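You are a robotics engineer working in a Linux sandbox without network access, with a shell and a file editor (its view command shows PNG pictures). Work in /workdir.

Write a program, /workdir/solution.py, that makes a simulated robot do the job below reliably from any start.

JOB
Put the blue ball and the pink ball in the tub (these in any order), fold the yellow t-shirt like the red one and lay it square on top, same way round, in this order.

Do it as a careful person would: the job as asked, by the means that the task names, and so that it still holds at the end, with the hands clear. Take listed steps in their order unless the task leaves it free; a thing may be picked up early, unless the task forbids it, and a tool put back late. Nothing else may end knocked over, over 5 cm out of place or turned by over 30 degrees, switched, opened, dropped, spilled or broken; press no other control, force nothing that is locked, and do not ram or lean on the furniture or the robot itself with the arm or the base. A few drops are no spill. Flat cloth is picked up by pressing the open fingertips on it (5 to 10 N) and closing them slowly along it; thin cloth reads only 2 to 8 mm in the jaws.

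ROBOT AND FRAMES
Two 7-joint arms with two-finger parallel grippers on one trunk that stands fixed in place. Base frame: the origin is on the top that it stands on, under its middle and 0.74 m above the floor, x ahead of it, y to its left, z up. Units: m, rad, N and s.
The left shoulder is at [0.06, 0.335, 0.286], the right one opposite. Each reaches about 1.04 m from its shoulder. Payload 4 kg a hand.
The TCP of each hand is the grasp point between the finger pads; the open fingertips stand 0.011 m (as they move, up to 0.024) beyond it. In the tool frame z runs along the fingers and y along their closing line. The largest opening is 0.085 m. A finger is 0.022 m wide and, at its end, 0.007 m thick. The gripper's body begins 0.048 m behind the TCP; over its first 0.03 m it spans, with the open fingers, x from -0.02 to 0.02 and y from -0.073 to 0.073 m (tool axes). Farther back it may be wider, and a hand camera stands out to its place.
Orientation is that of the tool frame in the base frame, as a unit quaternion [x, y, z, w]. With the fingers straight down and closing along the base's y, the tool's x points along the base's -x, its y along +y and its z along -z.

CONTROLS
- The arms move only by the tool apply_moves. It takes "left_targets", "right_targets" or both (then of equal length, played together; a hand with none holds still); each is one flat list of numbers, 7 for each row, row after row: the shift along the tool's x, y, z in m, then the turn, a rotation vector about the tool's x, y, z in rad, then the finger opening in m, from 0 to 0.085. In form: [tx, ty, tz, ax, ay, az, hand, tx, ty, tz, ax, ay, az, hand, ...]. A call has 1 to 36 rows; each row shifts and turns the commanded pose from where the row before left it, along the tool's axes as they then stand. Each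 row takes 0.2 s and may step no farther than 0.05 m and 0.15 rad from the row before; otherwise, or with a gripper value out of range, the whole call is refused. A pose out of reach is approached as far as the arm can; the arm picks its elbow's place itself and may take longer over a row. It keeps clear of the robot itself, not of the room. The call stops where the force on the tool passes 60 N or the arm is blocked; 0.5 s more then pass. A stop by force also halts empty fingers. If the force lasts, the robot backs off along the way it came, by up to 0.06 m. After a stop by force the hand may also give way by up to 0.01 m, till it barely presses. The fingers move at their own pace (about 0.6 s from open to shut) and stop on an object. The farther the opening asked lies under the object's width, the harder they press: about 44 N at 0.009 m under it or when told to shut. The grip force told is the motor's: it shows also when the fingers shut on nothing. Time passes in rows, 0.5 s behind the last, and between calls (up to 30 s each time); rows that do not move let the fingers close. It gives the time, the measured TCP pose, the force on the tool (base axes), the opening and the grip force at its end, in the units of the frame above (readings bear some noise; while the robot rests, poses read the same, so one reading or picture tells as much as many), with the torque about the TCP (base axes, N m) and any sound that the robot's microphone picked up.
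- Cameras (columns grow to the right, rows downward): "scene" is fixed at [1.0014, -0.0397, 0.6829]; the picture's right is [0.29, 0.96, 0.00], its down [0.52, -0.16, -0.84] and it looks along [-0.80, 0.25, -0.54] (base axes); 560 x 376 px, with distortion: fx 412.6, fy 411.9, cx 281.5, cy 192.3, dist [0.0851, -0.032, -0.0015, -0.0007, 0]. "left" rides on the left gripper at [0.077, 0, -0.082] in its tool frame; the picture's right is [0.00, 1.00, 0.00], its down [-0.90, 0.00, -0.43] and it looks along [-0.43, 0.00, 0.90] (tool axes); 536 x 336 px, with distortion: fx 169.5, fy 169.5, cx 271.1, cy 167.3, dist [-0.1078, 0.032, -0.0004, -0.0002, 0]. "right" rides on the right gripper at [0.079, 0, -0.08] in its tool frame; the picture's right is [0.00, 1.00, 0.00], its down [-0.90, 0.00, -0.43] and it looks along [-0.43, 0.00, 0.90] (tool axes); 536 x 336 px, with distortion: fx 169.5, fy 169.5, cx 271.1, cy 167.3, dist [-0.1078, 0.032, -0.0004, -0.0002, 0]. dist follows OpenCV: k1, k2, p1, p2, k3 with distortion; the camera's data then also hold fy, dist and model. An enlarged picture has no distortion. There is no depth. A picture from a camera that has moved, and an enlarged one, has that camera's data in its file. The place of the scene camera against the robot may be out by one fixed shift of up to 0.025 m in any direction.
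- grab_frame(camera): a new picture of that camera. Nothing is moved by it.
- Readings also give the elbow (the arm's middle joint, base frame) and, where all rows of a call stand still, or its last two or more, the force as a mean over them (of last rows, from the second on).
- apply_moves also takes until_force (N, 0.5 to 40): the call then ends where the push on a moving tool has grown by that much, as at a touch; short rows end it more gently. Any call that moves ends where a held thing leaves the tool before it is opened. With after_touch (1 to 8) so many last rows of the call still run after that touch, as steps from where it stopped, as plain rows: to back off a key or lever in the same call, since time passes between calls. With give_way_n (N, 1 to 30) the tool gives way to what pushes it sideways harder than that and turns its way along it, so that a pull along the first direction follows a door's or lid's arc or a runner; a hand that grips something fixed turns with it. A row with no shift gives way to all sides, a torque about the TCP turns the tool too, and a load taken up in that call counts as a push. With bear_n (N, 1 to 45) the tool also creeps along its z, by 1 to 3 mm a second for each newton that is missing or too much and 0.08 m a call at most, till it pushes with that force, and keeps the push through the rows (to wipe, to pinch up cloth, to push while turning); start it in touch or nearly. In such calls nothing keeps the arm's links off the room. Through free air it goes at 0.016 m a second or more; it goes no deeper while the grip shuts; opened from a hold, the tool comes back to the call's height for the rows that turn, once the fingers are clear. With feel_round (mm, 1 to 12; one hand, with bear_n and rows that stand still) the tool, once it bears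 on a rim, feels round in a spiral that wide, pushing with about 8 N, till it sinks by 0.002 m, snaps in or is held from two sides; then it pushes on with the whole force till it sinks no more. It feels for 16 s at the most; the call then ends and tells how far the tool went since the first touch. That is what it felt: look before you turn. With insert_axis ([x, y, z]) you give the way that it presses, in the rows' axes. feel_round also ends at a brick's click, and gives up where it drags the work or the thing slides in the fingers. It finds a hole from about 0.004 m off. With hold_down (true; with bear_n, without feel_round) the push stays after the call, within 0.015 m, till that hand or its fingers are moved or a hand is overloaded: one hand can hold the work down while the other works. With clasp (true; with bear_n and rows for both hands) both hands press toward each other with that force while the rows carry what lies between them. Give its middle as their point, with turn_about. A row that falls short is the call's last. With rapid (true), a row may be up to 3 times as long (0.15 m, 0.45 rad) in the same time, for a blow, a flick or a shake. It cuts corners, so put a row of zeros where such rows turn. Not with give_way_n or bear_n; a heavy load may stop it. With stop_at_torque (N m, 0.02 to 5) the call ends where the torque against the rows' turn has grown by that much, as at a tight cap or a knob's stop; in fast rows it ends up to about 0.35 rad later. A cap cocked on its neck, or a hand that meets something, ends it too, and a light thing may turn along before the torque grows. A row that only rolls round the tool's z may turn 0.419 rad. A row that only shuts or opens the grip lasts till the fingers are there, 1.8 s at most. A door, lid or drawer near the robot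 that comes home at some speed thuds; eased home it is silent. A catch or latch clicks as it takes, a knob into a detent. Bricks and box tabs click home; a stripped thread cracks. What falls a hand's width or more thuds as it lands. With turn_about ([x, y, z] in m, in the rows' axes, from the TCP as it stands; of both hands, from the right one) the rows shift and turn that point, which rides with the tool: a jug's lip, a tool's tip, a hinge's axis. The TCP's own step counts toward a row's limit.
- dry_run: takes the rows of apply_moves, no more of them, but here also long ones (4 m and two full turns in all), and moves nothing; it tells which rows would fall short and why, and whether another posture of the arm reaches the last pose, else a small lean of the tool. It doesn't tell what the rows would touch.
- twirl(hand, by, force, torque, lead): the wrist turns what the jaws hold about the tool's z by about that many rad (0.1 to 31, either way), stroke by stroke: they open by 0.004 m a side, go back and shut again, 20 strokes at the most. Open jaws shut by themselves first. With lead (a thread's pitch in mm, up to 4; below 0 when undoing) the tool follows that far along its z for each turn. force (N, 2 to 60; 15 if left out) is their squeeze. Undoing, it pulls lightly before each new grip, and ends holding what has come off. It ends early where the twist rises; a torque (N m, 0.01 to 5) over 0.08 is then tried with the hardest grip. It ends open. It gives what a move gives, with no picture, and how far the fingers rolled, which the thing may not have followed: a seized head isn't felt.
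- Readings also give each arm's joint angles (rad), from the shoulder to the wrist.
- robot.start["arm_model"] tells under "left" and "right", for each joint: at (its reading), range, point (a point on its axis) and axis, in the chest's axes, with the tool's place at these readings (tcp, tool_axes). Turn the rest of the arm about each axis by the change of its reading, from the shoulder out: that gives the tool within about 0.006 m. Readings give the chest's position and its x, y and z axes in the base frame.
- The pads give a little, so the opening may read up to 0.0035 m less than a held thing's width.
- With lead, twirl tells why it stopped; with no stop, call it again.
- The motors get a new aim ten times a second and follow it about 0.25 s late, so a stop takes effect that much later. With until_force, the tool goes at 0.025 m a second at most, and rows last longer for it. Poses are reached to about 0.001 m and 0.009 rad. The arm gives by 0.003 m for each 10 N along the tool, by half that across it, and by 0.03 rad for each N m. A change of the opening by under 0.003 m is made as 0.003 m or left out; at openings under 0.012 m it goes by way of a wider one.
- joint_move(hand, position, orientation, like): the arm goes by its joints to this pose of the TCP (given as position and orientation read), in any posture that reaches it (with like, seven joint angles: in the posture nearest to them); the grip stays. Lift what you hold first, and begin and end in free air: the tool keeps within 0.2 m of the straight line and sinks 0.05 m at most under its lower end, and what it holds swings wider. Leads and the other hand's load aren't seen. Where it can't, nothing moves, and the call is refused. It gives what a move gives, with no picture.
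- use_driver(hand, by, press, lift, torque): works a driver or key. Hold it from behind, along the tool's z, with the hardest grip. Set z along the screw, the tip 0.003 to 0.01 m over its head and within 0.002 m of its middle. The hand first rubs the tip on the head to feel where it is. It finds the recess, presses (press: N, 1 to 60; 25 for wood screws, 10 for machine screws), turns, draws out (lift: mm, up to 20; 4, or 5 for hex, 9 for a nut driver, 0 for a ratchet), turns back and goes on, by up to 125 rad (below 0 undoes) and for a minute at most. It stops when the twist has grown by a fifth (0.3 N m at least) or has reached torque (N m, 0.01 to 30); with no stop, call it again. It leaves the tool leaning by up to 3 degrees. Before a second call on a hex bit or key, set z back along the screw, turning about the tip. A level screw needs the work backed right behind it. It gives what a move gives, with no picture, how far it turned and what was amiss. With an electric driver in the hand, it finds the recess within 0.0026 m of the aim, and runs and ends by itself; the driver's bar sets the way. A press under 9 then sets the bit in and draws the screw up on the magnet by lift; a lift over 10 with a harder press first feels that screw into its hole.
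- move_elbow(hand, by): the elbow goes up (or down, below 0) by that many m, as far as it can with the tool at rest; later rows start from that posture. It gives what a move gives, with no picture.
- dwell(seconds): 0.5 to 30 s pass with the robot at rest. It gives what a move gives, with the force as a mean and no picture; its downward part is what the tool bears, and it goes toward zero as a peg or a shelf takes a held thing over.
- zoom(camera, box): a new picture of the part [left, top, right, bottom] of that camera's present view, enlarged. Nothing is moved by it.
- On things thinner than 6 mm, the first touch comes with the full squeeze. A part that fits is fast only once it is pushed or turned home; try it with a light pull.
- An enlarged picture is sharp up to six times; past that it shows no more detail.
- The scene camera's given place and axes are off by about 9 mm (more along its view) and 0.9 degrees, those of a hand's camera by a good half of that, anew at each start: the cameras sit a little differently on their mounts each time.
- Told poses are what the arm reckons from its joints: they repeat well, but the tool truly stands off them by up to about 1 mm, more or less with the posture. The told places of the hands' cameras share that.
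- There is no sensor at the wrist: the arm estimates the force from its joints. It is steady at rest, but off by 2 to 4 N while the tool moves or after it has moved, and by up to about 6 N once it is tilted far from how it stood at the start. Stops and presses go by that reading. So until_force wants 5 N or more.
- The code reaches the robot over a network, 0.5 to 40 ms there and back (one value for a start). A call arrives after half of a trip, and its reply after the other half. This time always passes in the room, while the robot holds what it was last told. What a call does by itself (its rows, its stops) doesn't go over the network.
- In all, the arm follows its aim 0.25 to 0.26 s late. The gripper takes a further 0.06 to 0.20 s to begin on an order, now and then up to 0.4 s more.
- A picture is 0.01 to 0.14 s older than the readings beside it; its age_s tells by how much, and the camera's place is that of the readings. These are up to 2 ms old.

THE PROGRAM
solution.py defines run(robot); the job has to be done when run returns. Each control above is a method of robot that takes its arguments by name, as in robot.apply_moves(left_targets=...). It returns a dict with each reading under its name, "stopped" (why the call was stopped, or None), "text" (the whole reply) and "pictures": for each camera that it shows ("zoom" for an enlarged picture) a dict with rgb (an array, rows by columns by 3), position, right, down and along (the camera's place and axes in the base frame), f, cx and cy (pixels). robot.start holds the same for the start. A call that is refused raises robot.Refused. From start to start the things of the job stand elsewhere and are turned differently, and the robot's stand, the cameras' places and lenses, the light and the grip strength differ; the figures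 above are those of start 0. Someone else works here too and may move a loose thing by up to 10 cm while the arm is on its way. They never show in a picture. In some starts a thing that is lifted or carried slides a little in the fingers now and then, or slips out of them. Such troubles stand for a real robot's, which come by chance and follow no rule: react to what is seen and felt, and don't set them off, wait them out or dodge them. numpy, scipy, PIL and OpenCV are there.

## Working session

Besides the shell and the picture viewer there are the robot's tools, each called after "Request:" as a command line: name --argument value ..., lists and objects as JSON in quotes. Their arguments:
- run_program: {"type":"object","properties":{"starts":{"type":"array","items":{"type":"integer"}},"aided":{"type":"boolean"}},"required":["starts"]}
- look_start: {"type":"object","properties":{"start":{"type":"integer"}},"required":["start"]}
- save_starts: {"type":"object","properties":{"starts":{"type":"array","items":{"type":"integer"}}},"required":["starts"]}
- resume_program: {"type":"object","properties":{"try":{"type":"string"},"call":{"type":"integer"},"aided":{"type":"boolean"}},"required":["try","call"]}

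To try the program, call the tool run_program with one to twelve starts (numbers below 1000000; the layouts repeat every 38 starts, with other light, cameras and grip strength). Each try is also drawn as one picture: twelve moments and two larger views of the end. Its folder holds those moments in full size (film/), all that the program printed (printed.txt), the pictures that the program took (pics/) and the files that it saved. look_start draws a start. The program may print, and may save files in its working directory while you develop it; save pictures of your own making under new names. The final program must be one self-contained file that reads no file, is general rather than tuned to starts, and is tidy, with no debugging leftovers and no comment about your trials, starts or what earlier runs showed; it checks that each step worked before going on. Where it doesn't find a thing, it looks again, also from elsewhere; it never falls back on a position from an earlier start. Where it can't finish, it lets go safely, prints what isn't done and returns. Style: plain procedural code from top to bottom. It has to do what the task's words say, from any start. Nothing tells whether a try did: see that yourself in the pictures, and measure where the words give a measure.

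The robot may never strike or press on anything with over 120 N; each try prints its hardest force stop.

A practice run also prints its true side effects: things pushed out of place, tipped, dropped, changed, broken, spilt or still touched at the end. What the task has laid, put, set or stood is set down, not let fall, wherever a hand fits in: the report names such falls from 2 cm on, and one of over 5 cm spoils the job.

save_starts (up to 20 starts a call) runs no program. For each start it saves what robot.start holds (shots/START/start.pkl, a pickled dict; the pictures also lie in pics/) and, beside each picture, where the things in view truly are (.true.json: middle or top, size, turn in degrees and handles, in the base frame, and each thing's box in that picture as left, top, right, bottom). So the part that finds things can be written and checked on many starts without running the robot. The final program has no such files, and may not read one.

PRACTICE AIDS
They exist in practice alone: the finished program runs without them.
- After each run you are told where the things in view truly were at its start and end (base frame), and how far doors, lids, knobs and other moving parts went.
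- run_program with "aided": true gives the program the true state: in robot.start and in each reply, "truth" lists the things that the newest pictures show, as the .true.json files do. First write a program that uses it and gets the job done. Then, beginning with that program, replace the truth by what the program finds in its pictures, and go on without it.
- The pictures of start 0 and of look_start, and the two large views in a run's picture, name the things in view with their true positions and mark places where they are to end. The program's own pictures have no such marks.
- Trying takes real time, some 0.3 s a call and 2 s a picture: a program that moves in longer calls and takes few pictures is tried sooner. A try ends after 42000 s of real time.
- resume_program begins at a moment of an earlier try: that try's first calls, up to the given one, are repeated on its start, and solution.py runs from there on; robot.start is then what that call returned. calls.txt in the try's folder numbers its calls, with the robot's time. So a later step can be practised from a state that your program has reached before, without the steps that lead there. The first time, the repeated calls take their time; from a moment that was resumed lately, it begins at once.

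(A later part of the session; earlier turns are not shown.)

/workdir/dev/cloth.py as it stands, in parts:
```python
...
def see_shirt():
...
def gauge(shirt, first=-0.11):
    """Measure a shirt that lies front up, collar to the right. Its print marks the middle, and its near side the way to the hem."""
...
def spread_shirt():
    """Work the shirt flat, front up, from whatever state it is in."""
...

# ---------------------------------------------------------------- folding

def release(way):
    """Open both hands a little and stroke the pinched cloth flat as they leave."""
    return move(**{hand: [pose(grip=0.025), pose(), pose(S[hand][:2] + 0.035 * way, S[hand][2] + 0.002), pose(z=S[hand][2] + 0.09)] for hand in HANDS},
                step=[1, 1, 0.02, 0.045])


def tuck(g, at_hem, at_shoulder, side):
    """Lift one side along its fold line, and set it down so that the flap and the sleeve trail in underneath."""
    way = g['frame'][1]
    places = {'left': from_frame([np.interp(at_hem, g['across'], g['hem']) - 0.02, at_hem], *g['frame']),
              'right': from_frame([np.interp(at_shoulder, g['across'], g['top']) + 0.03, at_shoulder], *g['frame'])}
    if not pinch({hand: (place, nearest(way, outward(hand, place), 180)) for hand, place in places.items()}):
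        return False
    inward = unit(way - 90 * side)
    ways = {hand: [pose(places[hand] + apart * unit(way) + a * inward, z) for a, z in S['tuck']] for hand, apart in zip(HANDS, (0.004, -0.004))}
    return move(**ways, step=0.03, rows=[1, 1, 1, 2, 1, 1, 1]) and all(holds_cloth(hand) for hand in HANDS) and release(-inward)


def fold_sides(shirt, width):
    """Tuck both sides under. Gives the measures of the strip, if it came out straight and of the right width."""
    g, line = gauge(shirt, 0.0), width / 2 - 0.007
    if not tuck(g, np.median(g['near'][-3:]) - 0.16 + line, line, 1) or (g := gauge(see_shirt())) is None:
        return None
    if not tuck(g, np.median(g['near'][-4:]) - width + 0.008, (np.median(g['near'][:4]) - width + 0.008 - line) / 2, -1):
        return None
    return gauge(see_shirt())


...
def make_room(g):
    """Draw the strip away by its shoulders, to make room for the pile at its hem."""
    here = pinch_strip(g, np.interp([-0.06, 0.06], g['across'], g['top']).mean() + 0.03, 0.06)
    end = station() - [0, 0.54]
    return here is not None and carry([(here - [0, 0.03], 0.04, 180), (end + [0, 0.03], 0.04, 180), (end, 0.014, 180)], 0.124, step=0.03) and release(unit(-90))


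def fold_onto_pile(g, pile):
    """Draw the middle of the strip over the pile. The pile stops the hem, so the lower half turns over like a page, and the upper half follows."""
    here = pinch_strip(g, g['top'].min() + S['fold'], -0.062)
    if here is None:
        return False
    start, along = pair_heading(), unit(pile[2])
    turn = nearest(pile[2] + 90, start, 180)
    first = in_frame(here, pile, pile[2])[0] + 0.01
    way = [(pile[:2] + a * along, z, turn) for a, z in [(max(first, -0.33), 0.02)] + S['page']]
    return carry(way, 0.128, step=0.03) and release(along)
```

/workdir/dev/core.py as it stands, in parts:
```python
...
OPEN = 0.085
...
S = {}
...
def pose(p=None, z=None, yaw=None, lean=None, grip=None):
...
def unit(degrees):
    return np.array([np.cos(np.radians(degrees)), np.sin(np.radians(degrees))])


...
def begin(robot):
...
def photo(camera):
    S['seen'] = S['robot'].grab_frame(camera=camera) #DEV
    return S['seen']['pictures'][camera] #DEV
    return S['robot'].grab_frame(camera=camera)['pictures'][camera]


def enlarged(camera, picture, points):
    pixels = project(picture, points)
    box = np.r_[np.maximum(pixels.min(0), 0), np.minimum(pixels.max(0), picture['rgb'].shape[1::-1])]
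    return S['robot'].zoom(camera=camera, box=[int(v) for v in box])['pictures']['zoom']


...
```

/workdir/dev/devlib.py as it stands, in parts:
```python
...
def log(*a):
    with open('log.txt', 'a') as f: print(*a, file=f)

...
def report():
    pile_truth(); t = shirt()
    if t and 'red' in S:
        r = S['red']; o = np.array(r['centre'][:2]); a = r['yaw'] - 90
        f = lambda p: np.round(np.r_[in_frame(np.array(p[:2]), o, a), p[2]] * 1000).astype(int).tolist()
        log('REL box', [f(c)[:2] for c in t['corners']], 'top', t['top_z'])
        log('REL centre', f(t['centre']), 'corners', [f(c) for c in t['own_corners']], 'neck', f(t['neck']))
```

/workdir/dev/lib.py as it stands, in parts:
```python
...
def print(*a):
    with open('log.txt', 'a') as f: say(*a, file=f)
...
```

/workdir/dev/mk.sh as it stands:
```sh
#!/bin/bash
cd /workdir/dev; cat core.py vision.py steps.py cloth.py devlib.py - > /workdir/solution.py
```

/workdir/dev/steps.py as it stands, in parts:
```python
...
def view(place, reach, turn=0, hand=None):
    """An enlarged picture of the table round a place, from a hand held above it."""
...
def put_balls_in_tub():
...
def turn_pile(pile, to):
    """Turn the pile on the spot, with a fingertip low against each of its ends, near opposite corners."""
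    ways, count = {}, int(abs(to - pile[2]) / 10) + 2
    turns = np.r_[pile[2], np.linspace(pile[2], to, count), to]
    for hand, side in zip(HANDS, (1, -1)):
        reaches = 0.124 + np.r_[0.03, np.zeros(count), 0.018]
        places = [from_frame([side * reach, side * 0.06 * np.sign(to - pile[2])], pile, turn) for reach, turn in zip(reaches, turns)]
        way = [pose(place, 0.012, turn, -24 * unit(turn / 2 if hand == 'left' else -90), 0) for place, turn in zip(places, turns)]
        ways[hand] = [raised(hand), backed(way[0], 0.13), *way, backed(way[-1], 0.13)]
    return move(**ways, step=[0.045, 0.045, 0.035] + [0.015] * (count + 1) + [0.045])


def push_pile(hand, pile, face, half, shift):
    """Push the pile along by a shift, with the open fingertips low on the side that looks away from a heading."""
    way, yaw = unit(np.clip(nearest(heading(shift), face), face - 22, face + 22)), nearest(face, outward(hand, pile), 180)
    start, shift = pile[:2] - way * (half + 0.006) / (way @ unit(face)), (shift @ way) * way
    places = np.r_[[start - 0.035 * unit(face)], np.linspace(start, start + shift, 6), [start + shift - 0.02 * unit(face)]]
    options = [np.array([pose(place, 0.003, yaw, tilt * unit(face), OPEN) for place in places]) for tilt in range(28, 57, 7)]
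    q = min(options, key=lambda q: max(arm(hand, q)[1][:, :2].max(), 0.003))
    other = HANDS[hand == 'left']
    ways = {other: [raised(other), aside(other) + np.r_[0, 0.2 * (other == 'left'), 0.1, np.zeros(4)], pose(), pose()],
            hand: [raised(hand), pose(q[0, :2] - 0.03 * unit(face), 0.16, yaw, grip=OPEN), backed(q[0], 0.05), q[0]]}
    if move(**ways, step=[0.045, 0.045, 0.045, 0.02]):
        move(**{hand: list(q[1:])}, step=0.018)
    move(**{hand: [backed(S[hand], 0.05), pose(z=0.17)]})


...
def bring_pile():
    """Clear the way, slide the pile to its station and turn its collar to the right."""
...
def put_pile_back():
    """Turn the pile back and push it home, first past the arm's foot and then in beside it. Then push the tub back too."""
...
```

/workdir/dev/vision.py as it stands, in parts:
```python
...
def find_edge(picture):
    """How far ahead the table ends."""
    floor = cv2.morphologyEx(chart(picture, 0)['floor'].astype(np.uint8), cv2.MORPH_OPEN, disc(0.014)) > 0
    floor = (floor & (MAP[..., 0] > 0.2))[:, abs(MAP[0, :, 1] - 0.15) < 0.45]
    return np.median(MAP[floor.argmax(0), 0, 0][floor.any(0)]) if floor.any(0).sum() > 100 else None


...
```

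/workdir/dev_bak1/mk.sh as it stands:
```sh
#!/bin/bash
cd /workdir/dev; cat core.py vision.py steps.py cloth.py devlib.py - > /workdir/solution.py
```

View /workdir/view/a.png

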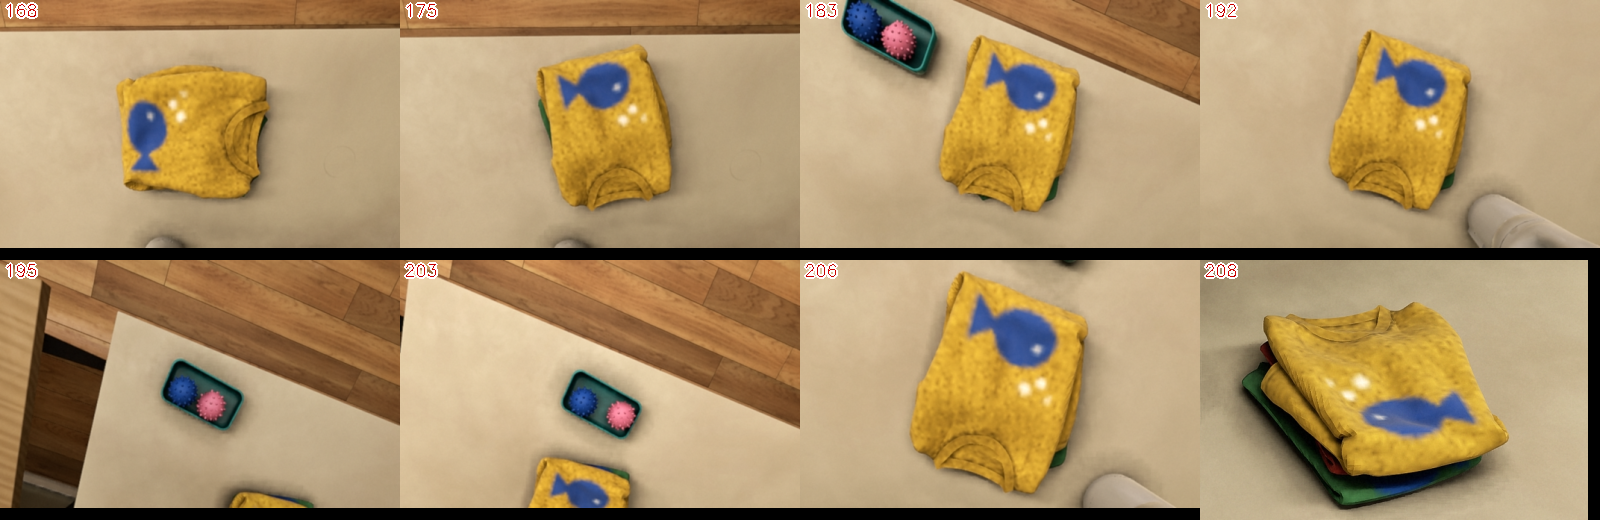

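```bash
cd /workdir; grep -h -E '^(GAUGE|HEM)' runs/03[0-4]*/log.txt | cut -c1-220 | tail -32; python - <<'E'
import pickle,numpy as np
T=pickle.load(open('/workdir/dev/T.pkl','rb'))
E={k:0.47 for k in range(38)}
for k in (0,23,24,26,27,30,37): E[k]=0.415
for k in (5,7,21): E[k]=0.37
for k in (2,10): E[k]=0.32
for k in range(38):
    t=T[k]; f=lambda n:np.round(t[n]['centre'][:2],2).tolist() if n in t else None
    print(k,E[k],'pile',f('folded red t-shirt'),round(t['folded red t-shirt']['yaw']-90) if 'folded red t-shirt' in t else None,'tub',f('tub'),t['tub']['yaw'],'yel',f('yellow t-shirt'),'b',f('blue ball'),f('pink ball'))
print(T[25]['folded red t-shirt']); print(T[25]['yellow t-shirt'])
E
```

```text
HEM 0.15 [[0.398, 0.142], [0.422, -0.156]]
GAUGE [ 0.278 -0.024] 91 print 0.0041 
GAUGE [ 0.278 -0.024] 91 print 0.0041 
GAUGE [ 0.23  -0.017] 91 print 0.004 
GAUGE [ 0.264 -0.013] 89 print 0.0043 
GAUGE [ 0.279 -0.024] 90 print 0.0041 
GAUGE [ 0.279 -0.024] 90 print 0.0041 
GAUGE [ 0.251 -0.019] 87 print 0.0039 
GAUGE [ 0.253 -0.017] 87 print 0.0043 
GAUGE [ 0.279 -0.024] 92 print 0.0041 
GAUGE [ 0.279 -0.024] 92 print 0.0041 
GAUGE [ 0.258 -0.017] 90 print 0.0039 
GAUGE [ 0.26  -0.016] 90 print 0.0042 
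GAUGE [ 0.26  -0.043] 92 print 0.0042 
HEM 0.14 [[0.398, 0.14], [0.424, -0.158]]
GAUGE [0.272 0.022] 89 print 0.0042 hem 205 205 206 206 207 207 212 | top 183 200 190 190 197 191 182 | near 160 160 161 161 160 158 | far 166 164 165 159 158 162 |
GAUGE [0.272 0.022] 89 print 0.0042 hem 205 205 206 206 207 207 212 | top 183 200 190 190 197 191 182 | near 160 160 161 161 160 158 | far 166 164 165 159 158 162 |
GAUGE [0.239 0.02 ] 91 print 0.004 hem 229 232 232 232 232 239 233 | top 183 196 190 188 190 195 181 | near 88 83 83 84 84 81 | far 208 193 165 164 160 165 |
GAUGE [0.25  0.019] 91 print 0.0042 hem 228 235 236 235 233 232 231 | top 0 197 190 187 189 194 179 | near 99 90 90 91 91 88 | far 79 76 80 79 81 82 |
GAUGE [ 0.295 -0.158] 92 print 0.0044 hem 0 238 237 235 232 233 231 | top 0 180 181 178 182 185 170 | near 102 92 89 93 92 92 | far 80 79 79 80 80 81 |
0 0.415 pile [0.13, 0.52] 14 tub [0.36, 0.66] 86.0 yel [0.25, -0.11] b [0.36, 0.52] [0.34, 0.34]
1 0.47 pile [0.08, 0.63] 27 tub [0.32, 0.73] 67.0 yel [0.23, -0.06] b [0.38, 0.57] [0.4, 0.39]
2 0.32 pile [0.04, 0.52] 1 tub [0.24, 0.67] 100.0 yel [0.18, -0.09] b [0.22, 0.53] [0.26, 0.34]
3 0.47 pile [0.09, 0.66] -9 tub [0.35, 0.75] 86.0 yel [0.24, -0.0] b [0.34, 0.37] [0.28, 0.61]
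4 0.47 pile [0.13, 0.68] -8 tub [0.37, 0.72] 96.0 yel [0.2, -0.04] b [0.39, 0.31] [0.32, 0.45]
5 0.37 pile [0.11, 0.55] 9 tub [0.24, 0.76] 72.0 yel [0.15, -0.09] b [0.29, 0.57] [0.31, 0.38]
6 0.47 pile [0.23, 0.66] -2 tub [0.42, 0.65] -97.0 yel [0.26, -0.05] b [0.41, 0.44] [0.29, 0.31]
7 0.37 pile [0.08, 0.58] -22 tub [0.29, 0.57] 95.0 yel [0.19, -0.16] b [0.23, 0.25] [0.25, 0.34]
8 0.47 pile [0.2, 0.53] -7 tub [0.33, 0.75] 85.0 yel [0.3, -0.08] b [0.4, 0.61] [0.41, 0.34]
9 0.47 pile [0.13, 0.59] 29 tub [0.36, 0.7] 58.0 yel [0.21, -0.07] b [0.28, 0.33] [0.44, 0.41]
10 0.32 pile [0.02, 0.56] 34 tub [0.23, 0.68] 95.0 yel [0.12, -0.13] b [0.25, 0.53] [0.25, 0.26]
11 0.47 pile [0.12, 0.67] -9 tub [0.35, 0.73] 76.0 yel [0.21, 0.0] b [0.4, 0.59] [0.26, 0.38]
12 0.47 pile [0.09, 0.6] 19 tub [0.34, 0.72] 81.0 yel [0.22, -0.03] b [0.37, 0.54] [0.35, 0.33]
13 0.47 pile [0.18, 0.6] 3 tub [0.4, 0.69] 92.0 yel [0.3, -0.07] b [0.42, 0.56] [0.4, 0.39]
14 0.47 pile [0.09, 0.59] 16 tub [0.32, 0.7] 126.0 yel [0.3, -0.08] b [0.33, 0.38] [0.32, 0.49]
15 0.47 pile [0.14, 0.57] 17 tub [0.35, 0.61] 92.0 yel [0.23, -0.16] b [0.37, 0.48] [0.28, 0.39]
16 0.47 pile [0.12, 0.55] 19 tub [0.34, 0.59] 108.0 yel [0.21, -0.12] b [0.28, 0.29] [0.37, 0.43]
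17 0.47 pile [0.13, 0.55] -8 tub [0.33, 0.72] 90.0 yel [0.29, -0.04] b [0.38, 0.55] [0.38, 0.3]
18 0.47 pile [0.16, 0.57] 6 tub [0.38, 0.71] 94.0 yel [0.3, -0.02] b [0.34, 0.29] [0.4, 0.44]
19 0.47 pile None None tub [0.54, -0.77] -20.0 yel [0.1, -0.16] b [0.4, -0.63] [0.36, -0.46]
20 0.47 pile [0.08, 0.56] 17 tub [0.32, 0.62] 96.0 yel [0.29, -0.15] b [0.34, 0.25] [0.32, 0.36]
21 0.37 pile [0.07, 0.55] 10 tub [0.28, 0.7] -119.0 yel [0.2, -0.09] b [0.29, 0.58] [0.28, 0.34]
22 0.47 pile [0.08, 0.55] 27 tub [0.32, 0.61] 116.0 yel [0.25, -0.19] b [0.32, 0.28] [0.28, 0.42]
23 0.415 pile [0.1, 0.54] 2 tub [0.34, 0.57] 72.0 yel [0.22, -0.1] b [0.34, 0.44] [0.31, 0.24]
24 0.415 pile [0.1, 0.69] -3 tub [0.34, 0.77] 93.0 yel [0.21, 0.04] b [0.31, 0.49] [0.32, 0.64]
25 0.47 pile [0.13, 0.55] 11 tub [0.38, 0.58] 82.0 yel [0.28, -0.1] b [0.31, 0.33] [0.34, 0.22]
26 0.415 pile [0.05, 0.58] -22 tub [0.32, 0.7] 98.0 yel [0.27, -0.09] b [0.28, 0.56] [0.22, 0.29]
27 0.415 pile [0.16, 0.59] -9 tub [0.36, 0.64] -84.0 yel [0.29, -0.06] b [0.33, 0.32] [0.24, 0.36]
28 0.47 pile [0.15, 0.56] 23 tub [0.37, 0.57] 118.0 yel [0.21, -0.14] b [0.28, 0.36] [0.32, 0.29]
29 0.47 pile [0.16, 0.56] -17 tub [0.4, 0.54] 92.0 yel [0.22, -0.1] b [0.29, 0.27] [0.28, 0.36]
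30 0.415 pile [0.11, 0.51] -10 tub [0.3, 0.6] 91.0 yel [0.2, -0.11] b [0.36, 0.32] [0.36, 0.47]
31 0.47 pile [0.14, 0.56] -8 tub [0.37, 0.59] 120.0 yel [0.27, -0.17] b [0.32, 0.26] [0.34, 0.39]
32 0.47 pile [0.15, 0.56] 20 tub [0.37, 0.56] 77.0 yel [0.24, -0.1] b [0.34, 0.42] [0.25, 0.33]
33 0.47 pile [0.09, 0.6] -20 tub [0.4, 0.7] 91.0 yel [0.21, -0.06] b [0.36, 0.56] [0.38, 0.36]
34 0.47 pile [0.11, 0.57] -10 tub [0.35, 0.73] 65.0 yel [0.26, -0.12] b [0.32, 0.35] [0.43, 0.54]
35 0.47 pile [0.09, 0.54] -31 tub [0.36, 0.72] 110.0 yel [0.3, -0.09] b [0.41, 0.5] [0.34, 0.3]
36 0.47 pile [0.18, 0.59] 22 tub [0.41, 0.59] 84.0 yel [0.28, -0.22] b [0.35, 0.34] [0.41, 0.45]
37 0.415 pile [0.04, 0.51] 2 tub [0.24, 0.48] 96.0 yel [0.26, -0.23] b [0.3, 0.13] [0.3, 0.26]
{'name': 'folded red t-shirt', 'centre': [0.127, 0.548, 0.031], 'size': [0.189, 0.229, 0.021], 'yaw': 101.0, 'tilt': 0, 'foot_top_z': [0.021, 0.042], 'box': [160, -51, 291, 27]}
{'name': 'yellow t-shirt', 'centre': [0.276, -0.096, 0.029], 'corners': [[0.373, -0.028, 0.004], [0.228, 0.032, 0.002], [0.163, -0.117, 0.01], [0.29, -0.196, 0.031]], 'top_z': 0.097, 'own_corners': [[0.345, -0.065, 0.002], [0.314, -0.058, 0.001], [0.224, -0.13, 0.001], [0.357, -0.026, 0.002]], 'lies_open': 0.22, 'neck': [0.344, -0.114, 0.036], 'box': [-301, -83, -71, 101]}
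```

```bash
cd /workdir/dev; python - <<'E'
s=open('steps.py').read()
s=s.replace("""    options = [np.array([pose(place, 0.003, yaw, tilt * unit(face), OPEN) for place in places]) for tilt in range(28, 57, 7)]
""","""    options = [np.array([pose(place, (tilt - 46) / 3500, yaw, tilt * unit(face), OPEN) for place in places]) for tilt in range(26, 55, 7)]
""")
s=s.replace("way = [pose(place, 0.012, turn, -24","way = [pose(place, 0.007, turn, -24")
open('steps.py','w').write(s)
s=open('cloth.py').read()
s=s.replace("for a, z in S['tuck']]","for a, z in S.get('tuck', TUCK)]").replace("S['fold']","S.get('fold', 0.222)").replace("+ S['page']]","+ S.get('page', PAGE)]")
s=s.replace("""# ---------------------------------------------------------------- folding
""","""# ---------------------------------------------------------------- folding
# The ways of the hands are lists of (distance, height).

TUCK = [(0.03, 0.06), (0.09, 0.125), (0.15, 0.14), (0.15, 0.14), (0.07, 0.052), (0.015, 0.022), (0.005, 0.012)]
PAGE = [(-0.29, 0.06), (-0.22, 0.08), (-0.14, 0.09), (-0.075, 0.125), (-0.03, 0.168), (0.005, 0.187), (0.05, 0.155), (0.075, 0.11), (0.088, 0.062)]

""")
s=s.replace("g, line = gauge(shirt, 0.0), width / 2 - 0.007","g, line = gauge(shirt, 0.0), width / 2 - 0.011")
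s+='''

def is_strip(g):
    """Whether both sides are tucked under, straight and evenly."""
    if g is None:
        return False
    width, offset = g['near'] - g['far'], (g['near'] + g['far']) / 2
    return 0.15 < width.min() and width.max() < 0.2 and abs(offset).max() < 0.02 and g['hem'][3:-3].min() > 0.2 and g['top'][3:-3].max() < -0.14
'''
open('cloth.py','w').write(s)
E
cat > /tmp/body.py <<'E'
def side(c):
    enlarged('scene', photo('scene'), [[c[0] + d, c[1] + e, z] for d in (-0.12, 0.12) for e in (-0.15, 0.15) for z in (0, 0.1)])
def stage(name, ok=None):
    log('STAGE', name, ok, round(S['reply']['time'])); print(name, ok, round(S['reply']['time']), end='; ')
    return ok
def run(robot):
    begin(robot); S['tries'] = 14
    stage('balls', put_balls_in_tub())
    S['edge'] = find_edge(S['wide']); stage('edge', S['edge'])
    shirt = spread_shirt()
    if not stage('spread', shirt is not None): return
    g = fold_sides(shirt, 0.172)
    if not stage('strip', is_strip(g)): return
    if not stage('room', make_room(g)): return
    stage('bring', bring_pile())
    g = gauge(see_shirt())
    if not stage('strip', is_strip(g)): return
    stage('page', fold_onto_pile(g, S['pile']))
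    view(S['pile'], 0.24); report()
    stage('back', put_pile_back())
    view(S['pile'], 0.24); report(); side(S['pile'])
E
./mk.sh < /tmp/body.py
```

```text
(no output)
```

Request:
run_program --starts '[15,16,22,28]' --aided true

```text
start 15: the program ran to its end; ended at 553 s after 265 calls; force stops 0; side effects: none; picture: runs/041_start15/film.png
truly, at the start (base frame, m): blue ball middle [0.369, 0.483, 0.024], turned -143.0 degrees; tub top [0.348, 0.61, 0.004], turned 92.0 degrees; pink ball middle [0.28, 0.391, 0.024], turned -92.0 degrees; yellow t-shirt middle [0.228, -0.164, 0.029], its own corners (two of the hem, then the upper outer ends) [[0.303, -0.176, 0.002], [0.281, -0.153, 0.001], [0.166, -0.163, 0.001], [0.334, -0.151, 0.002]], the middle of its top edge [0.274, -0.216, 0.036], 23% lying open; tub middle [0.348, 0.61, 0.015], turned 92.0 degrees; folded red t-shirt middle [0.143, 0.567, 0.031], turned 107.0 degrees; folded green t-shirt middle [0.134, 0.556, 0.01], turned 104.0 degrees
truly, at the end (base frame, m): blue ball middle [0.347, 0.58, 0.028], turned -140.0 degrees; tub top [0.351, 0.613, 0.004], turned 92.0 degrees; pink ball middle [0.34, 0.633, 0.029], turned 13.0 degrees; yellow t-shirt middle [0.183, 0.558, 0.055], its own corners (two of the hem, then the upper outer ends) [[0.128, 0.471, 0.045], [0.103, 0.538, 0.051], [0.165, 0.575, 0.05], [0.155, 0.544, 0.06]], the middle of its top edge [0.058, 0.539, 0.043], 28% lying open; folded red t-shirt middle [0.165, 0.528, 0.031], turned 105.0 degrees; folded green t-shirt middle [0.158, 0.523, 0.01], turned 105.0 degrees
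balls True 48; edge 0.48200000000000004 48; spread True 154; strip True 189; room True 206; bring True 292; strip True 303; page False 322; back True 547;

start 16: the program ran to its end; ended at 196 s after 74 calls; force stops 0; side effects: none; picture: runs/041_start16/film.png
truly, at the start (base frame, m): blue ball middle [0.28, 0.292, 0.024], turned -165.0 degrees; tub top [0.337, 0.588, 0.004], turned 108.0 degrees; pink ball middle [0.371, 0.431, 0.024], turned -128.0 degrees; yellow t-shirt middle [0.206, -0.125, 0.029], its own corners (two of the hem, then the upper outer ends) [[0.28, -0.142, 0.002], [0.259, -0.118, 0.001], [0.144, -0.122, 0.001], [0.313, -0.118, 0.002]], the middle of its top edge [0.25, -0.18, 0.036], 23% lying open; tub middle [0.337, 0.588, 0.015], turned 108.0 degrees; folded red t-shirt middle [0.123, 0.549, 0.031], turned 109.0 degrees
truly, at the end (base frame, m): blue ball middle [0.347, 0.561, 0.028], turned -80.0 degrees; tub top [0.338, 0.587, 0.004], turned 108.0 degrees; pink ball middle [0.328, 0.623, 0.028], turned 149.0 degrees; yellow t-shirt middle [0.294, 0.024, 0.009], its own corners (two of the hem, then the upper outer ends) [[0.332, 0.255, 0.002], [0.299, 0.232, 0.003], [0.228, -0.08, 0.001], [0.283, -0.073, 0.009]], the middle of its top edge [0.298, -0.174, 0.002], 46% lying open; tub middle [0.338, 0.587, 0.015], turned 108.0 degrees; folded red t-shirt middle [0.123, 0.549, 0.031], turned 109.0 degrees; folded green t-shirt middle [0.114, 0.539, 0.01], turned 106.0 degrees
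balls True 55; edge 0.464 55; spread True 162; strip False 196;

start 22: the program ran to its end; ended at 489 s after 222 calls; force stops 0; side effects: ld pile was pushed out of place; picture: runs/041_start22/film.png
truly, at the start (base frame, m): blue ball middle [0.325, 0.277, 0.024], turned 87.0 degrees; tub top [0.316, 0.609, 0.004], turned 116.0 degrees; pink ball middle [0.282, 0.424, 0.024], turned 157.0 degrees; yellow t-shirt middle [0.253, -0.193, 0.029], its own corners (two of the hem, then the upper outer ends) [[0.323, -0.165, 0.002], [0.293, -0.157, 0.001], [0.2, -0.225, 0.001], [0.337, -0.127, 0.002]], the middle of its top edge [0.32, -0.214, 0.036], 23% lying open; tub middle [0.316, 0.609, 0.015], turned 116.0 degrees; folded red t-shirt middle [0.085, 0.548, 0.031], turned 117.0 degrees; folded green t-shirt middle [0.078, 0.543, 0.01], turned 114.0 degrees
truly, at the end (base frame, m): blue ball middle [0.325, 0.584, 0.028], turned 35.0 degrees; tub top [0.32, 0.607, 0.004], turned 114.0 degrees; pink ball middle [0.304, 0.642, 0.029], turned 56.0 degrees; yellow t-shirt middle [0.136, 0.544, 0.056], its own corners (two of the hem, then the upper outer ends) [[0.098, 0.433, 0.048], [0.066, 0.539, 0.049], [0.116, 0.512, 0.049], [0.105, 0.532, 0.061]], the middle of its top edge [0.033, 0.485, 0.043], 27% lying open; folded red t-shirt middle [0.137, 0.522, 0.031], turned 118.0 degrees; folded green t-shirt middle [0.13, 0.522, 0.01], turned 118.0 degrees
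balls True 57; edge 0.47000000000000003 57; spread True 139; strip True 178; room True 194; bring True 299; strip True 303; page False 322; back True 482;

start 28: the program ran to its end; ended at 375 s after 164 calls; force stops 0; side effects: ld tee is still touched; picture: runs/041_start28/film.png
truly, at the start (base frame, m): blue ball middle [0.283, 0.358, 0.024], turned -95.0 degrees; tub top [0.372, 0.572, 0.004], turned 118.0 degrees; pink ball middle [0.323, 0.287, 0.024], turned -5.0 degrees; yellow t-shirt middle [0.214, -0.135, 0.029], its own corners (two of the hem, then the upper outer ends) [[0.283, -0.105, 0.002], [0.252, -0.097, 0.001], [0.161, -0.169, 0.001], [0.296, -0.066, 0.002]], the middle of its top edge [0.281, -0.154, 0.036], 23% lying open; tub middle [0.372, 0.572, 0.015], turned 118.0 degrees; folded red t-shirt middle [0.151, 0.557, 0.031], turned 113.0 degrees; folded green t-shirt middle [0.143, 0.55, 0.01], turned 110.0 degrees
truly, at the end (base frame, m): blue ball middle [0.384, 0.58, 0.029], turned -165.0 degrees; tub top [0.392, 0.572, 0.004], turned 124.0 degrees; pink ball middle [0.421, 0.543, 0.028], turned 126.0 degrees; yellow t-shirt middle [0.199, 0.118, 0.013], its own corners (two of the hem, then the upper outer ends) [[0.304, 0.227, 0.002], [0.265, 0.301, 0.002], [0.188, 0.038, 0.001], [0.173, 0.043, 0.014]], the middle of its top edge [0.164, -0.037, 0.002], 41% lying open; folded red t-shirt middle [0.151, 0.557, 0.031], turned 113.0 degrees; folded green t-shirt middle [0.143, 0.55, 0.01], turned 110.0 degrees
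balls True 56; edge 0.46 56; spread True 160; strip True 197; room True 216; bring False 293; strip True 297; page False 320; back True 368;
```

```bash
cd /workdir; for k in 15 22 28; do echo == $k; awk '/STAGE room/{p=1} p' runs/041_start$k/log.txt | grep -v -E '^     |^\[t=.*\] $|JOINT|ELBOW|^SHIRT' | cut -c1-190 | head -70; done
```

```text
== 15
STAGE room True 206
PILE [0.148, 0.57, 17.354, 0.219, 0.184, 0.042]
RED [0.143, 0.567, 0.031] 107.0
TUB [0.352, 0.612, 92.121, 0.14, 0.077]
TUB [0.351, 0.794, 92.49, 0.14, 0.077]
SLIDE [[0.148, 0.57, 17.354], [0.29, 0.25, 5.0]] 0 [0. 0.] 0.0
   SHORT
PILE [0.268, 0.257, 5.44, 0.219, 0.184, 0.042]
RED [0.263, 0.257, 0.031] 94.0
PILE [0.258, 0.258, 81.87, 0.221, 0.184, 0.042]
RED [0.254, 0.259, 0.031] 171.0
PILE [0.256, 0.262, 86.186, 0.219, 0.183, 0.042]
RED [0.252, 0.262, 0.031] 174.0
SLIDE [[0.256, 0.262, 86.186], [0.29, 0.25, 86.186]] 0 [ -2. -25.] 0.032
PILE [0.287, 0.251, 83.48, 0.22, 0.185, 0.042]
RED [0.282, 0.251, 0.031] 173.0
STAGE bring True 292
GAUGE [ 0.286 -0.11 ] 90 print 0.0043 hem 238 238 232 240 240 240 0 | top 16 182 186 178 186 188 0 | near 74 74 74 74 74 70 | far 80 84 88 92 96 102 |
STAGE strip True 303
    ['left hand out of reach, approached as far as the arm can: row 24 (row 24: the arm would meet the other arm; short by 0.002 m and 0.052 rad)', 'right hand out of reach, approached as fa
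   SHORT
[t=319.9 n=20 real 74s strain 0.112@24] stopped in row 12 (left hand): the arm was blocked (arm near the other arm); the commanded pose is now the measured one
    ['left hand out of reach, approached as far as the arm can: row 12 (row 12: the arm would meet the other arm; short by 0.002 m and 0.07 rad)', 'right hand out of reach, approached as far
   SHORT
STAGE page False 322
    ['stops so far: 1']
    ['left hand out of reach, approached as far as the arm can: row 5 (row 5: the arm would meet the other arm; short by 0.004 m and 0.017 rad)', 'stops so far: 1']
   SHORT
    ['left hand out of reach, approached as far as the arm can: row 2 (row 2: the arm would meet the other arm; short by 0.007 m and 0.07 rad)', 'stops so far: 1']
   SHORT
RED [0.282, 0.251, 0.031] 173.0
REL box [[-95, -69], [106, -51], [56, 80], [-118, 70]] top 0.173
REL centre [8, 9, 79] corners [[-52, -54, 44], [-60, 17, 50], [8, 37, 55], [-9, 9, 59]] neck [-105, 20, 43]
    ['left hand out of reach, approached as far as the arm can: row 3 (row 3: the arm would meet the other arm; short by 0.009 m and 0.14 rad)', 'stops so far: 1']
   SHORT
    ['left hand out of reach, approached as far as the arm can: row 2 (row 2: the arm would meet the other arm; short by 0.004 m and 0.07 rad)', 'stops so far: 1']
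   SHORT
    ['stops so far: 1']
    ['stops so far: 1']
    ['stops so far: 1']
    ['stops so far: 1']
    ['stops so far: 1']
PILE [0.268, 0.244, 100.305, 0.226, 0.194, 0.06]
    ['stops so far: 1']
    ["right hand out of reach, approached as far as the arm can: row 11 (row 11: the arm would meet the robot's body; short by 0.009 m and 0.0 rad)", 'stops so far: 1']
   SHORT
    ["right hand out of reach, approached as far as the arm can: row 2 (row 2: the arm would meet the robot's body; short by 0.009 m and 0.0 rad)", 'stops so far: 1']
   SHORT
    ['stops so far: 1']
    ['stops so far: 1']
PILE [0.265, 0.242, 36.87, 0.228, 0.2, 0.06]
RED [0.269, 0.218, 0.031] 114.0
    ["right hand out of reach, approached as far as the arm can: row 31 (row 31: the arm would meet the robot's body; short by 0.006 m and 0.0 rad)", 'stops so far: 1']
   SHORT
    ["right hand out of reach, approached as far as the arm can: row 2 (row 2: the arm would meet the robot's body; short by 0.005 m and 0.0 rad)", 'stops so far: 1']
   SHORT
    ['stops so far: 1']
PILE [0.27, 0.239, 29.745, 0.231, 0.202, 0.06]
RED [0.269, 0.218, 0.031] 106.0
    ["right hand out of reach, approached as far as the arm can: row 30 (row 30: the arm would meet the robot's body; short by 0.007 m and 0.0 rad)", 'stops so far: 1']
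   SHORT
    ["right hand out of reach, approached as far as the arm can: row 2 (row 2: the arm would meet the robot's body; short by 0.006 m and 0.0 rad)", 'stops so far: 1']
   SHORT
    ['stops so far: 1']
    ['stops so far: 1']
PILE [0.277, 0.248, 24.775, 0.227, 0.2, 0.06]
RED [0.275, 0.222, 0.031] 101.0
    ["right hand out of reach, approached as far as the arm can: row 29 (row 29: the arm would meet the robot's body; short by 0.003 m and 0.0 rad)", 'stops so far: 1']
   SHORT
    ['stops so far: 1']
== 22
STAGE room True 194
PILE [0.108, 0.559, 26.565, 0.179, 0.158, 0.042]
RED [0.085, 0.548, 0.031] 117.0
TUB [0.311, 0.602, 115.641, 0.14, 0.078]
TUB [0.263, 0.762, 115.278, 0.138, 0.078]
TUB [0.273, 0.749, 114.775, 0.139, 0.078]
TUB [0.268, 0.766, 114.341, 0.139, 0.078]
SLIDE [[0.108, 0.559, 26.565], [0.29, 0.25, 12.565]] 20 [0. 0.] 0.0
   SHORT
PILE [0.254, 0.246, 12.875, 0.219, 0.182, 0.042]
RED [0.261, 0.247, 0.031] 103.0
SLIDE [[0.254, 0.246, 12.875], [0.29, 0.25, 12.875]] 0 [-5. -1.] 0.0
PILE [0.287, 0.248, 12.529, 0.217, 0.183, 0.042]
RED [0.294, 0.25, 0.031] 102.0
PILE [0.287, 0.249, 81.254, 0.219, 0.183, 0.042]
RED [0.292, 0.251, 0.031] 171.0
PILE [0.286, 0.254, 85.236, 0.217, 0.183, 0.042]
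RED [0.292, 0.256, 0.031] 175.0
STAGE bring True 299
GAUGE [ 0.285 -0.125] 89 print 0.0043 hem 240 244 233 231 236 238 0 | top 160 174 167 171 184 164 0 | near 69 72 73 74 73 70 | far 89 88 91 92 99 106 |
STAGE strip True 303
    ['left hand out of reach, approached as far as the arm can: row 23 (row 23: the arm would meet the other arm; short by 0.005 m and 0.07 rad)', 'right hand out of reach, approached as far
   SHORT
    ['right hand out of reach, approached as far as the arm can: row 11 (row 11: the arm would meet the other arm; short by 0.002 m and 0.087 rad)']
   SHORT
STAGE page False 322
    ['left hand out of reach, approached as far as the arm can: row 2 (row 2: the arm would meet the other arm; short by 0.024 m and 0.122 rad)']
   SHORT
    ['left hand out of reach, approached as far as the arm can: row 2 (row 2: the arm would meet the other arm; short by 0.004 m and 0.035 rad)']
   SHORT
RED [0.292, 0.256, 0.031] 175.0
REL box [[-102, -80], [94, -62], [65, 97], [-119, 73]] top 0.152
REL centre [0, 10, 72] corners [[-76, -68, 48], [-58, 40, 47], [-25, -4, 49], [-28, 17, 61]] neck [-116, 4, 41]
    ['left hand out of reach, approached as far as the arm can: row 5 (row 5: the arm would meet the other arm; short by 0.006 m and 0.087 rad)']
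   SHORT
    ['left hand out of reach, approached as far as the arm can: row 3 (row 3: the arm would meet the other arm; short by 0.004 m and 0.122 rad)']
   SHORT
PILE [0.281, 0.252, 91.397, 0.254, 0.182, 0.06]
    ["right hand out of reach, approached as far as the arm can: row 5 (row 5: the arm would meet the robot's body; short by 0.003 m and 0.0 rad)"]
   SHORT
    ["right hand out of reach, approached as far as the arm can: row 1 (row 1: the arm would meet the robot's body; short by 0.004 m and 0.0 rad)"]
   SHORT
PILE [0.27, 0.241, 38.29, 0.233, 0.183, 0.06]
RED [0.286, 0.229, 0.031] 121.0
    ["right hand out of reach, approached as far as the arm can: row 30 (row 30: the arm would meet the robot's body; short by 0.006 m and 0.0 rad)"]
   SHORT
    ["right hand out of reach, approached as far as the arm can: row 2 (row 2: the arm would meet the robot's body; short by 0.003 m and 0.0 rad)"]
   SHORT
PILE [0.266, 0.235, 28.301, 0.234, 0.184, 0.06]
RED [0.279, 0.222, 0.031] 111.0
PILE [0.264, 0.233, 24.624, 0.234, 0.184, 0.06]
RED [0.277, 0.219, 0.031] 108.0
PILE [0.263, 0.231, 23.199, 0.235, 0.184, 0.06]
RED [0.276, 0.218, 0.031] 107.0
PILE [0.228, 0.556, 26.565, 0.232, 0.184, 0.06]
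RED [0.24, 0.545, 0.031] 111.0
PILE [0.123, 0.53, 34.38, 0.234, 0.183, 0.06]
RED [0.137, 0.522, 0.031] 118.0
TUB [0.269, 0.767, 113.962, 0.139, 0.078]
TUB [0.315, 0.601, 113.629, 0.139, 0.078]
STAGE back True 482
RED [0.137, 0.522, 0.031] 118.0
REL box [[104, -61], [99, 120], [-111, 85], [-101, -65]] top 0.085
REL centre [9, 20, 56] corners [[-76, -60, 48], [-55, 48, 49], [-23, 1, 49], [-24, 24, 61]] neck [-109, 16, 43]
== 28
STAGE room True 216
PILE [0.146, 0.548, 23.199, 0.21, 0.178, 0.042]
RED [0.151, 0.557, 0.031] 113.0
TUB [0.363, 0.564, 118.179, 0.136, 0.076]
TUB [0.303, 0.746, 118.301, 0.135, 0.076]
TUB [0.317, 0.724, 118.072, 0.135, 0.076]
TUB [0.31, 0.748, 118.301, 0.134, 0.076]
STAGE bring False 293
GAUGE [ 0.299 -0.149] 89 print 0.0041 hem 0 236 234 229 233 231 134 | top 0 176 176 173 175 181 146 | near 86 87 87 88 86 85 | far 76 75 77 78 80 81 |
STAGE strip True 297
    ["right hand out of reach, approached as far as the arm can: row 16 (row 16: the arm would meet the robot's body; short by 0.016 m and 0.122 rad)"]
   SHORT
    ["right hand out of reach, approached as far as the arm can: row 7 (row 7: the arm would meet the robot's body; short by 0.005 m and 0.105 rad)"]
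   SHORT
STAGE page False 320
RED [0.151, 0.557, 0.031] 113.0
REL box [[53, -413], [-13, -239], [-283, -484], [-177, -589]] top 0.055
REL centre [-127, -423, 13] corners [[12, -364, 2], [5, -280, 2], [-169, -492, 1], [-181, -482, 14]] neck [-220, -552, 2]
PILE [0.149, 0.534, 24.905, 0.208, 0.177, 0.042]
RED [0.151, 0.557, 0.031] 113.0
TUB [0.322, 0.727, 117.408, 0.135, 0.076]
TUB [0.383, 0.562, 123.69, 0.135, 0.075]
STAGE back True 368
RED [0.151, 0.557, 0.031] 113.0
REL box [[53, -413], [-13, -239], [-283, -484], [-177, -589]] top 0.055
REL centre [-127, -423, 13] corners [[12, -364, 2], [5, -280, 2], [-169, -492, 1], [-181, -482, 14]] neck [-220, -552, 2]
```

```bash
cd /workdir; for k in 15 16 22 28; do echo == $k; grep -E '^(GAUGE|HEM|STAGE)' runs/041_start$k/log.txt | cut -c1-190 | uniq; done; python dev/states.py 041 0 99 7 0.0026
```

```text
== 15
STAGE balls True 48
STAGE edge 0.48200000000000004 48
HEM 1 None
HEM 0.37 [[0.406, 0.116], [0.31, -0.194]]
HEM 0.16 [[0.408, 0.136], [0.4, -0.17]]
GAUGE [0.287 0.012] 91 print 0.0041 hem 214 213 213 214 214 215 217 | top 182 201 191 190 196 199 185 | near 161 161 162 162 161 161 | far 163 161 162 158 157 151 |
STAGE spread True 154
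GAUGE [0.287 0.012] 91 print 0.0041 hem 214 213 213 214 214 215 217 | top 182 201 191 190 196 199 185 | near 161 161 162 162 161 161 | far 163 161 162 158 157 151 |
GAUGE [0.277 0.008] 90 print 0.0039 hem 236 238 238 238 234 232 0 | top 178 198 192 190 194 196 0 | near 77 77 75 73 75 79 | far 189 181 159 155 151 143 |
GAUGE [0.287 0.007] 93 print 0.0042 hem 241 241 240 239 237 236 0 | top 17 197 190 189 193 204 0 | near 72 72 75 75 74 74 | far 84 85 87 90 96 99 |
STAGE strip True 189
STAGE room True 206
STAGE bring True 292
GAUGE [ 0.286 -0.11 ] 90 print 0.0043 hem 238 238 232 240 240 240 0 | top 16 182 186 178 186 188 0 | near 74 74 74 74 74 70 | far 80 84 88 92 96 102 |
STAGE strip True 303
STAGE page False 322
STAGE back True 547
== 16
STAGE balls True 55
STAGE edge 0.464 55
HEM 1 None
HEM 0.39 [[0.412, 0.106], [0.296, -0.182]]
HEM 0.13 [[0.386, 0.16], [0.402, -0.132]]
GAUGE [0.291 0.02 ] 91 print 0.004 hem 215 217 215 216 214 209 209 | top 186 199 187 188 194 193 179 | near 159 158 158 159 159 156 | far 165 164 162 163 155 154 |
STAGE spread True 162
GAUGE [0.291 0.02 ] 91 print 0.004 hem 215 217 215 216 214 209 209 | top 186 199 187 188 194 193 179 | near 159 158 158 159 159 156 | far 165 164 162 163 155 154 |
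GAUGE [0.277 0.018] 92 print 0.0037 hem 228 229 226 224 223 230 0 | top 182 199 189 188 191 190 0 | near 74 72 67 69 70 72 | far 203 200 162 159 154 154 |
GAUGE [0.286 0.016] 92 print 0.0042 hem 239 234 229 218 229 234 0 | top 121 198 187 186 193 192 0 | near 66 66 60 68 66 66 | far 87 89 91 92 95 99 |
STAGE strip False 196
== 22
STAGE balls True 57
STAGE edge 0.47000000000000003 57
HEM 1 None
HEM 0.33 [[0.402, -0.054], [0.462, -0.38]]
HEM 0.15 [[0.406, 0.122], [0.418, -0.182]]
GAUGE [0.268 0.019] 93 print 0.0042 hem 211 215 214 215 215 214 216 | top 177 192 181 179 180 183 169 | near 150 151 149 153 152 148 | far 165 164 166 167 167 164 |
STAGE spread True 139
GAUGE [0.268 0.019] 93 print 0.0042 hem 211 215 214 215 215 214 216 | top 177 192 181 179 180 183 169 | near 150 151 149 153 152 148 | far 165 164 166 167 167 164 |
GAUGE [0.248 0.019] 90 print 0.0041 hem 223 223 223 221 221 231 0 | top 175 189 179 177 185 187 0 | near 76 78 78 78 78 74 | far 198 196 162 160 160 158 |
GAUGE [0.259 0.018] 91 print 0.004 hem 242 241 227 226 230 231 0 | top 156 185 175 174 195 177 0 | near 69 72 67 72 71 66 | far 85 86 91 92 97 102 |
STAGE strip True 178
STAGE room True 194
STAGE bring True 299
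GAUGE [ 0.285 -0.125] 89 print 0.0043 hem 240 244 233 231 236 238 0 | top 160 174 167 171 184 164 0 | near 69 72 73 74 73 70 | far 89 88 91 92 99 106 |
STAGE strip True 303
STAGE page False 322
STAGE back True 482
== 28
STAGE balls True 56
STAGE edge 0.46 56
HEM 1 None
HEM 0.38 [[0.388, 0.078], [0.262, -0.208]]
HEM 0.19 [[0.34, 0.162], [0.378, -0.132]]
GAUGE [0.258 0.045] 84 print 0.0039 hem 202 202 201 199 197 198 199 | top 181 198 189 188 195 192 182 | near 159 160 161 162 161 160 | far 159 157 155 152 153 149 |
STAGE spread True 160
GAUGE [0.258 0.045] 84 print 0.0039 hem 202 202 201 199 197 198 199 | top 181 198 189 188 195 192 182 | near 159 160 161 162 161 160 | far 159 157 155 152 153 149 |
GAUGE [0.247 0.041] 89 print 0.0038 hem 221 220 220 219 222 216 217 | top 179 192 193 183 182 190 157 | near 89 82 77 78 79 90 | far 191 202 157 156 155 150 |
GAUGE [0.255 0.038] 90 print 0.0039 hem 0 226 228 224 222 222 0 | top 0 194 192 182 182 190 148 | near 85 81 79 79 79 81 | far 73 71 75 75 79 81 |
STAGE strip True 197
STAGE room True 216
STAGE bring False 293
GAUGE [ 0.299 -0.149] 89 print 0.0041 hem 0 236 234 229 233 231 134 | top 0 176 176 173 175 181 146 | near 86 87 87 88 86 85 | far 76 75 77 78 80 81 |
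STAGE strip True 297
STAGE page False 320
STAGE back True 368
```

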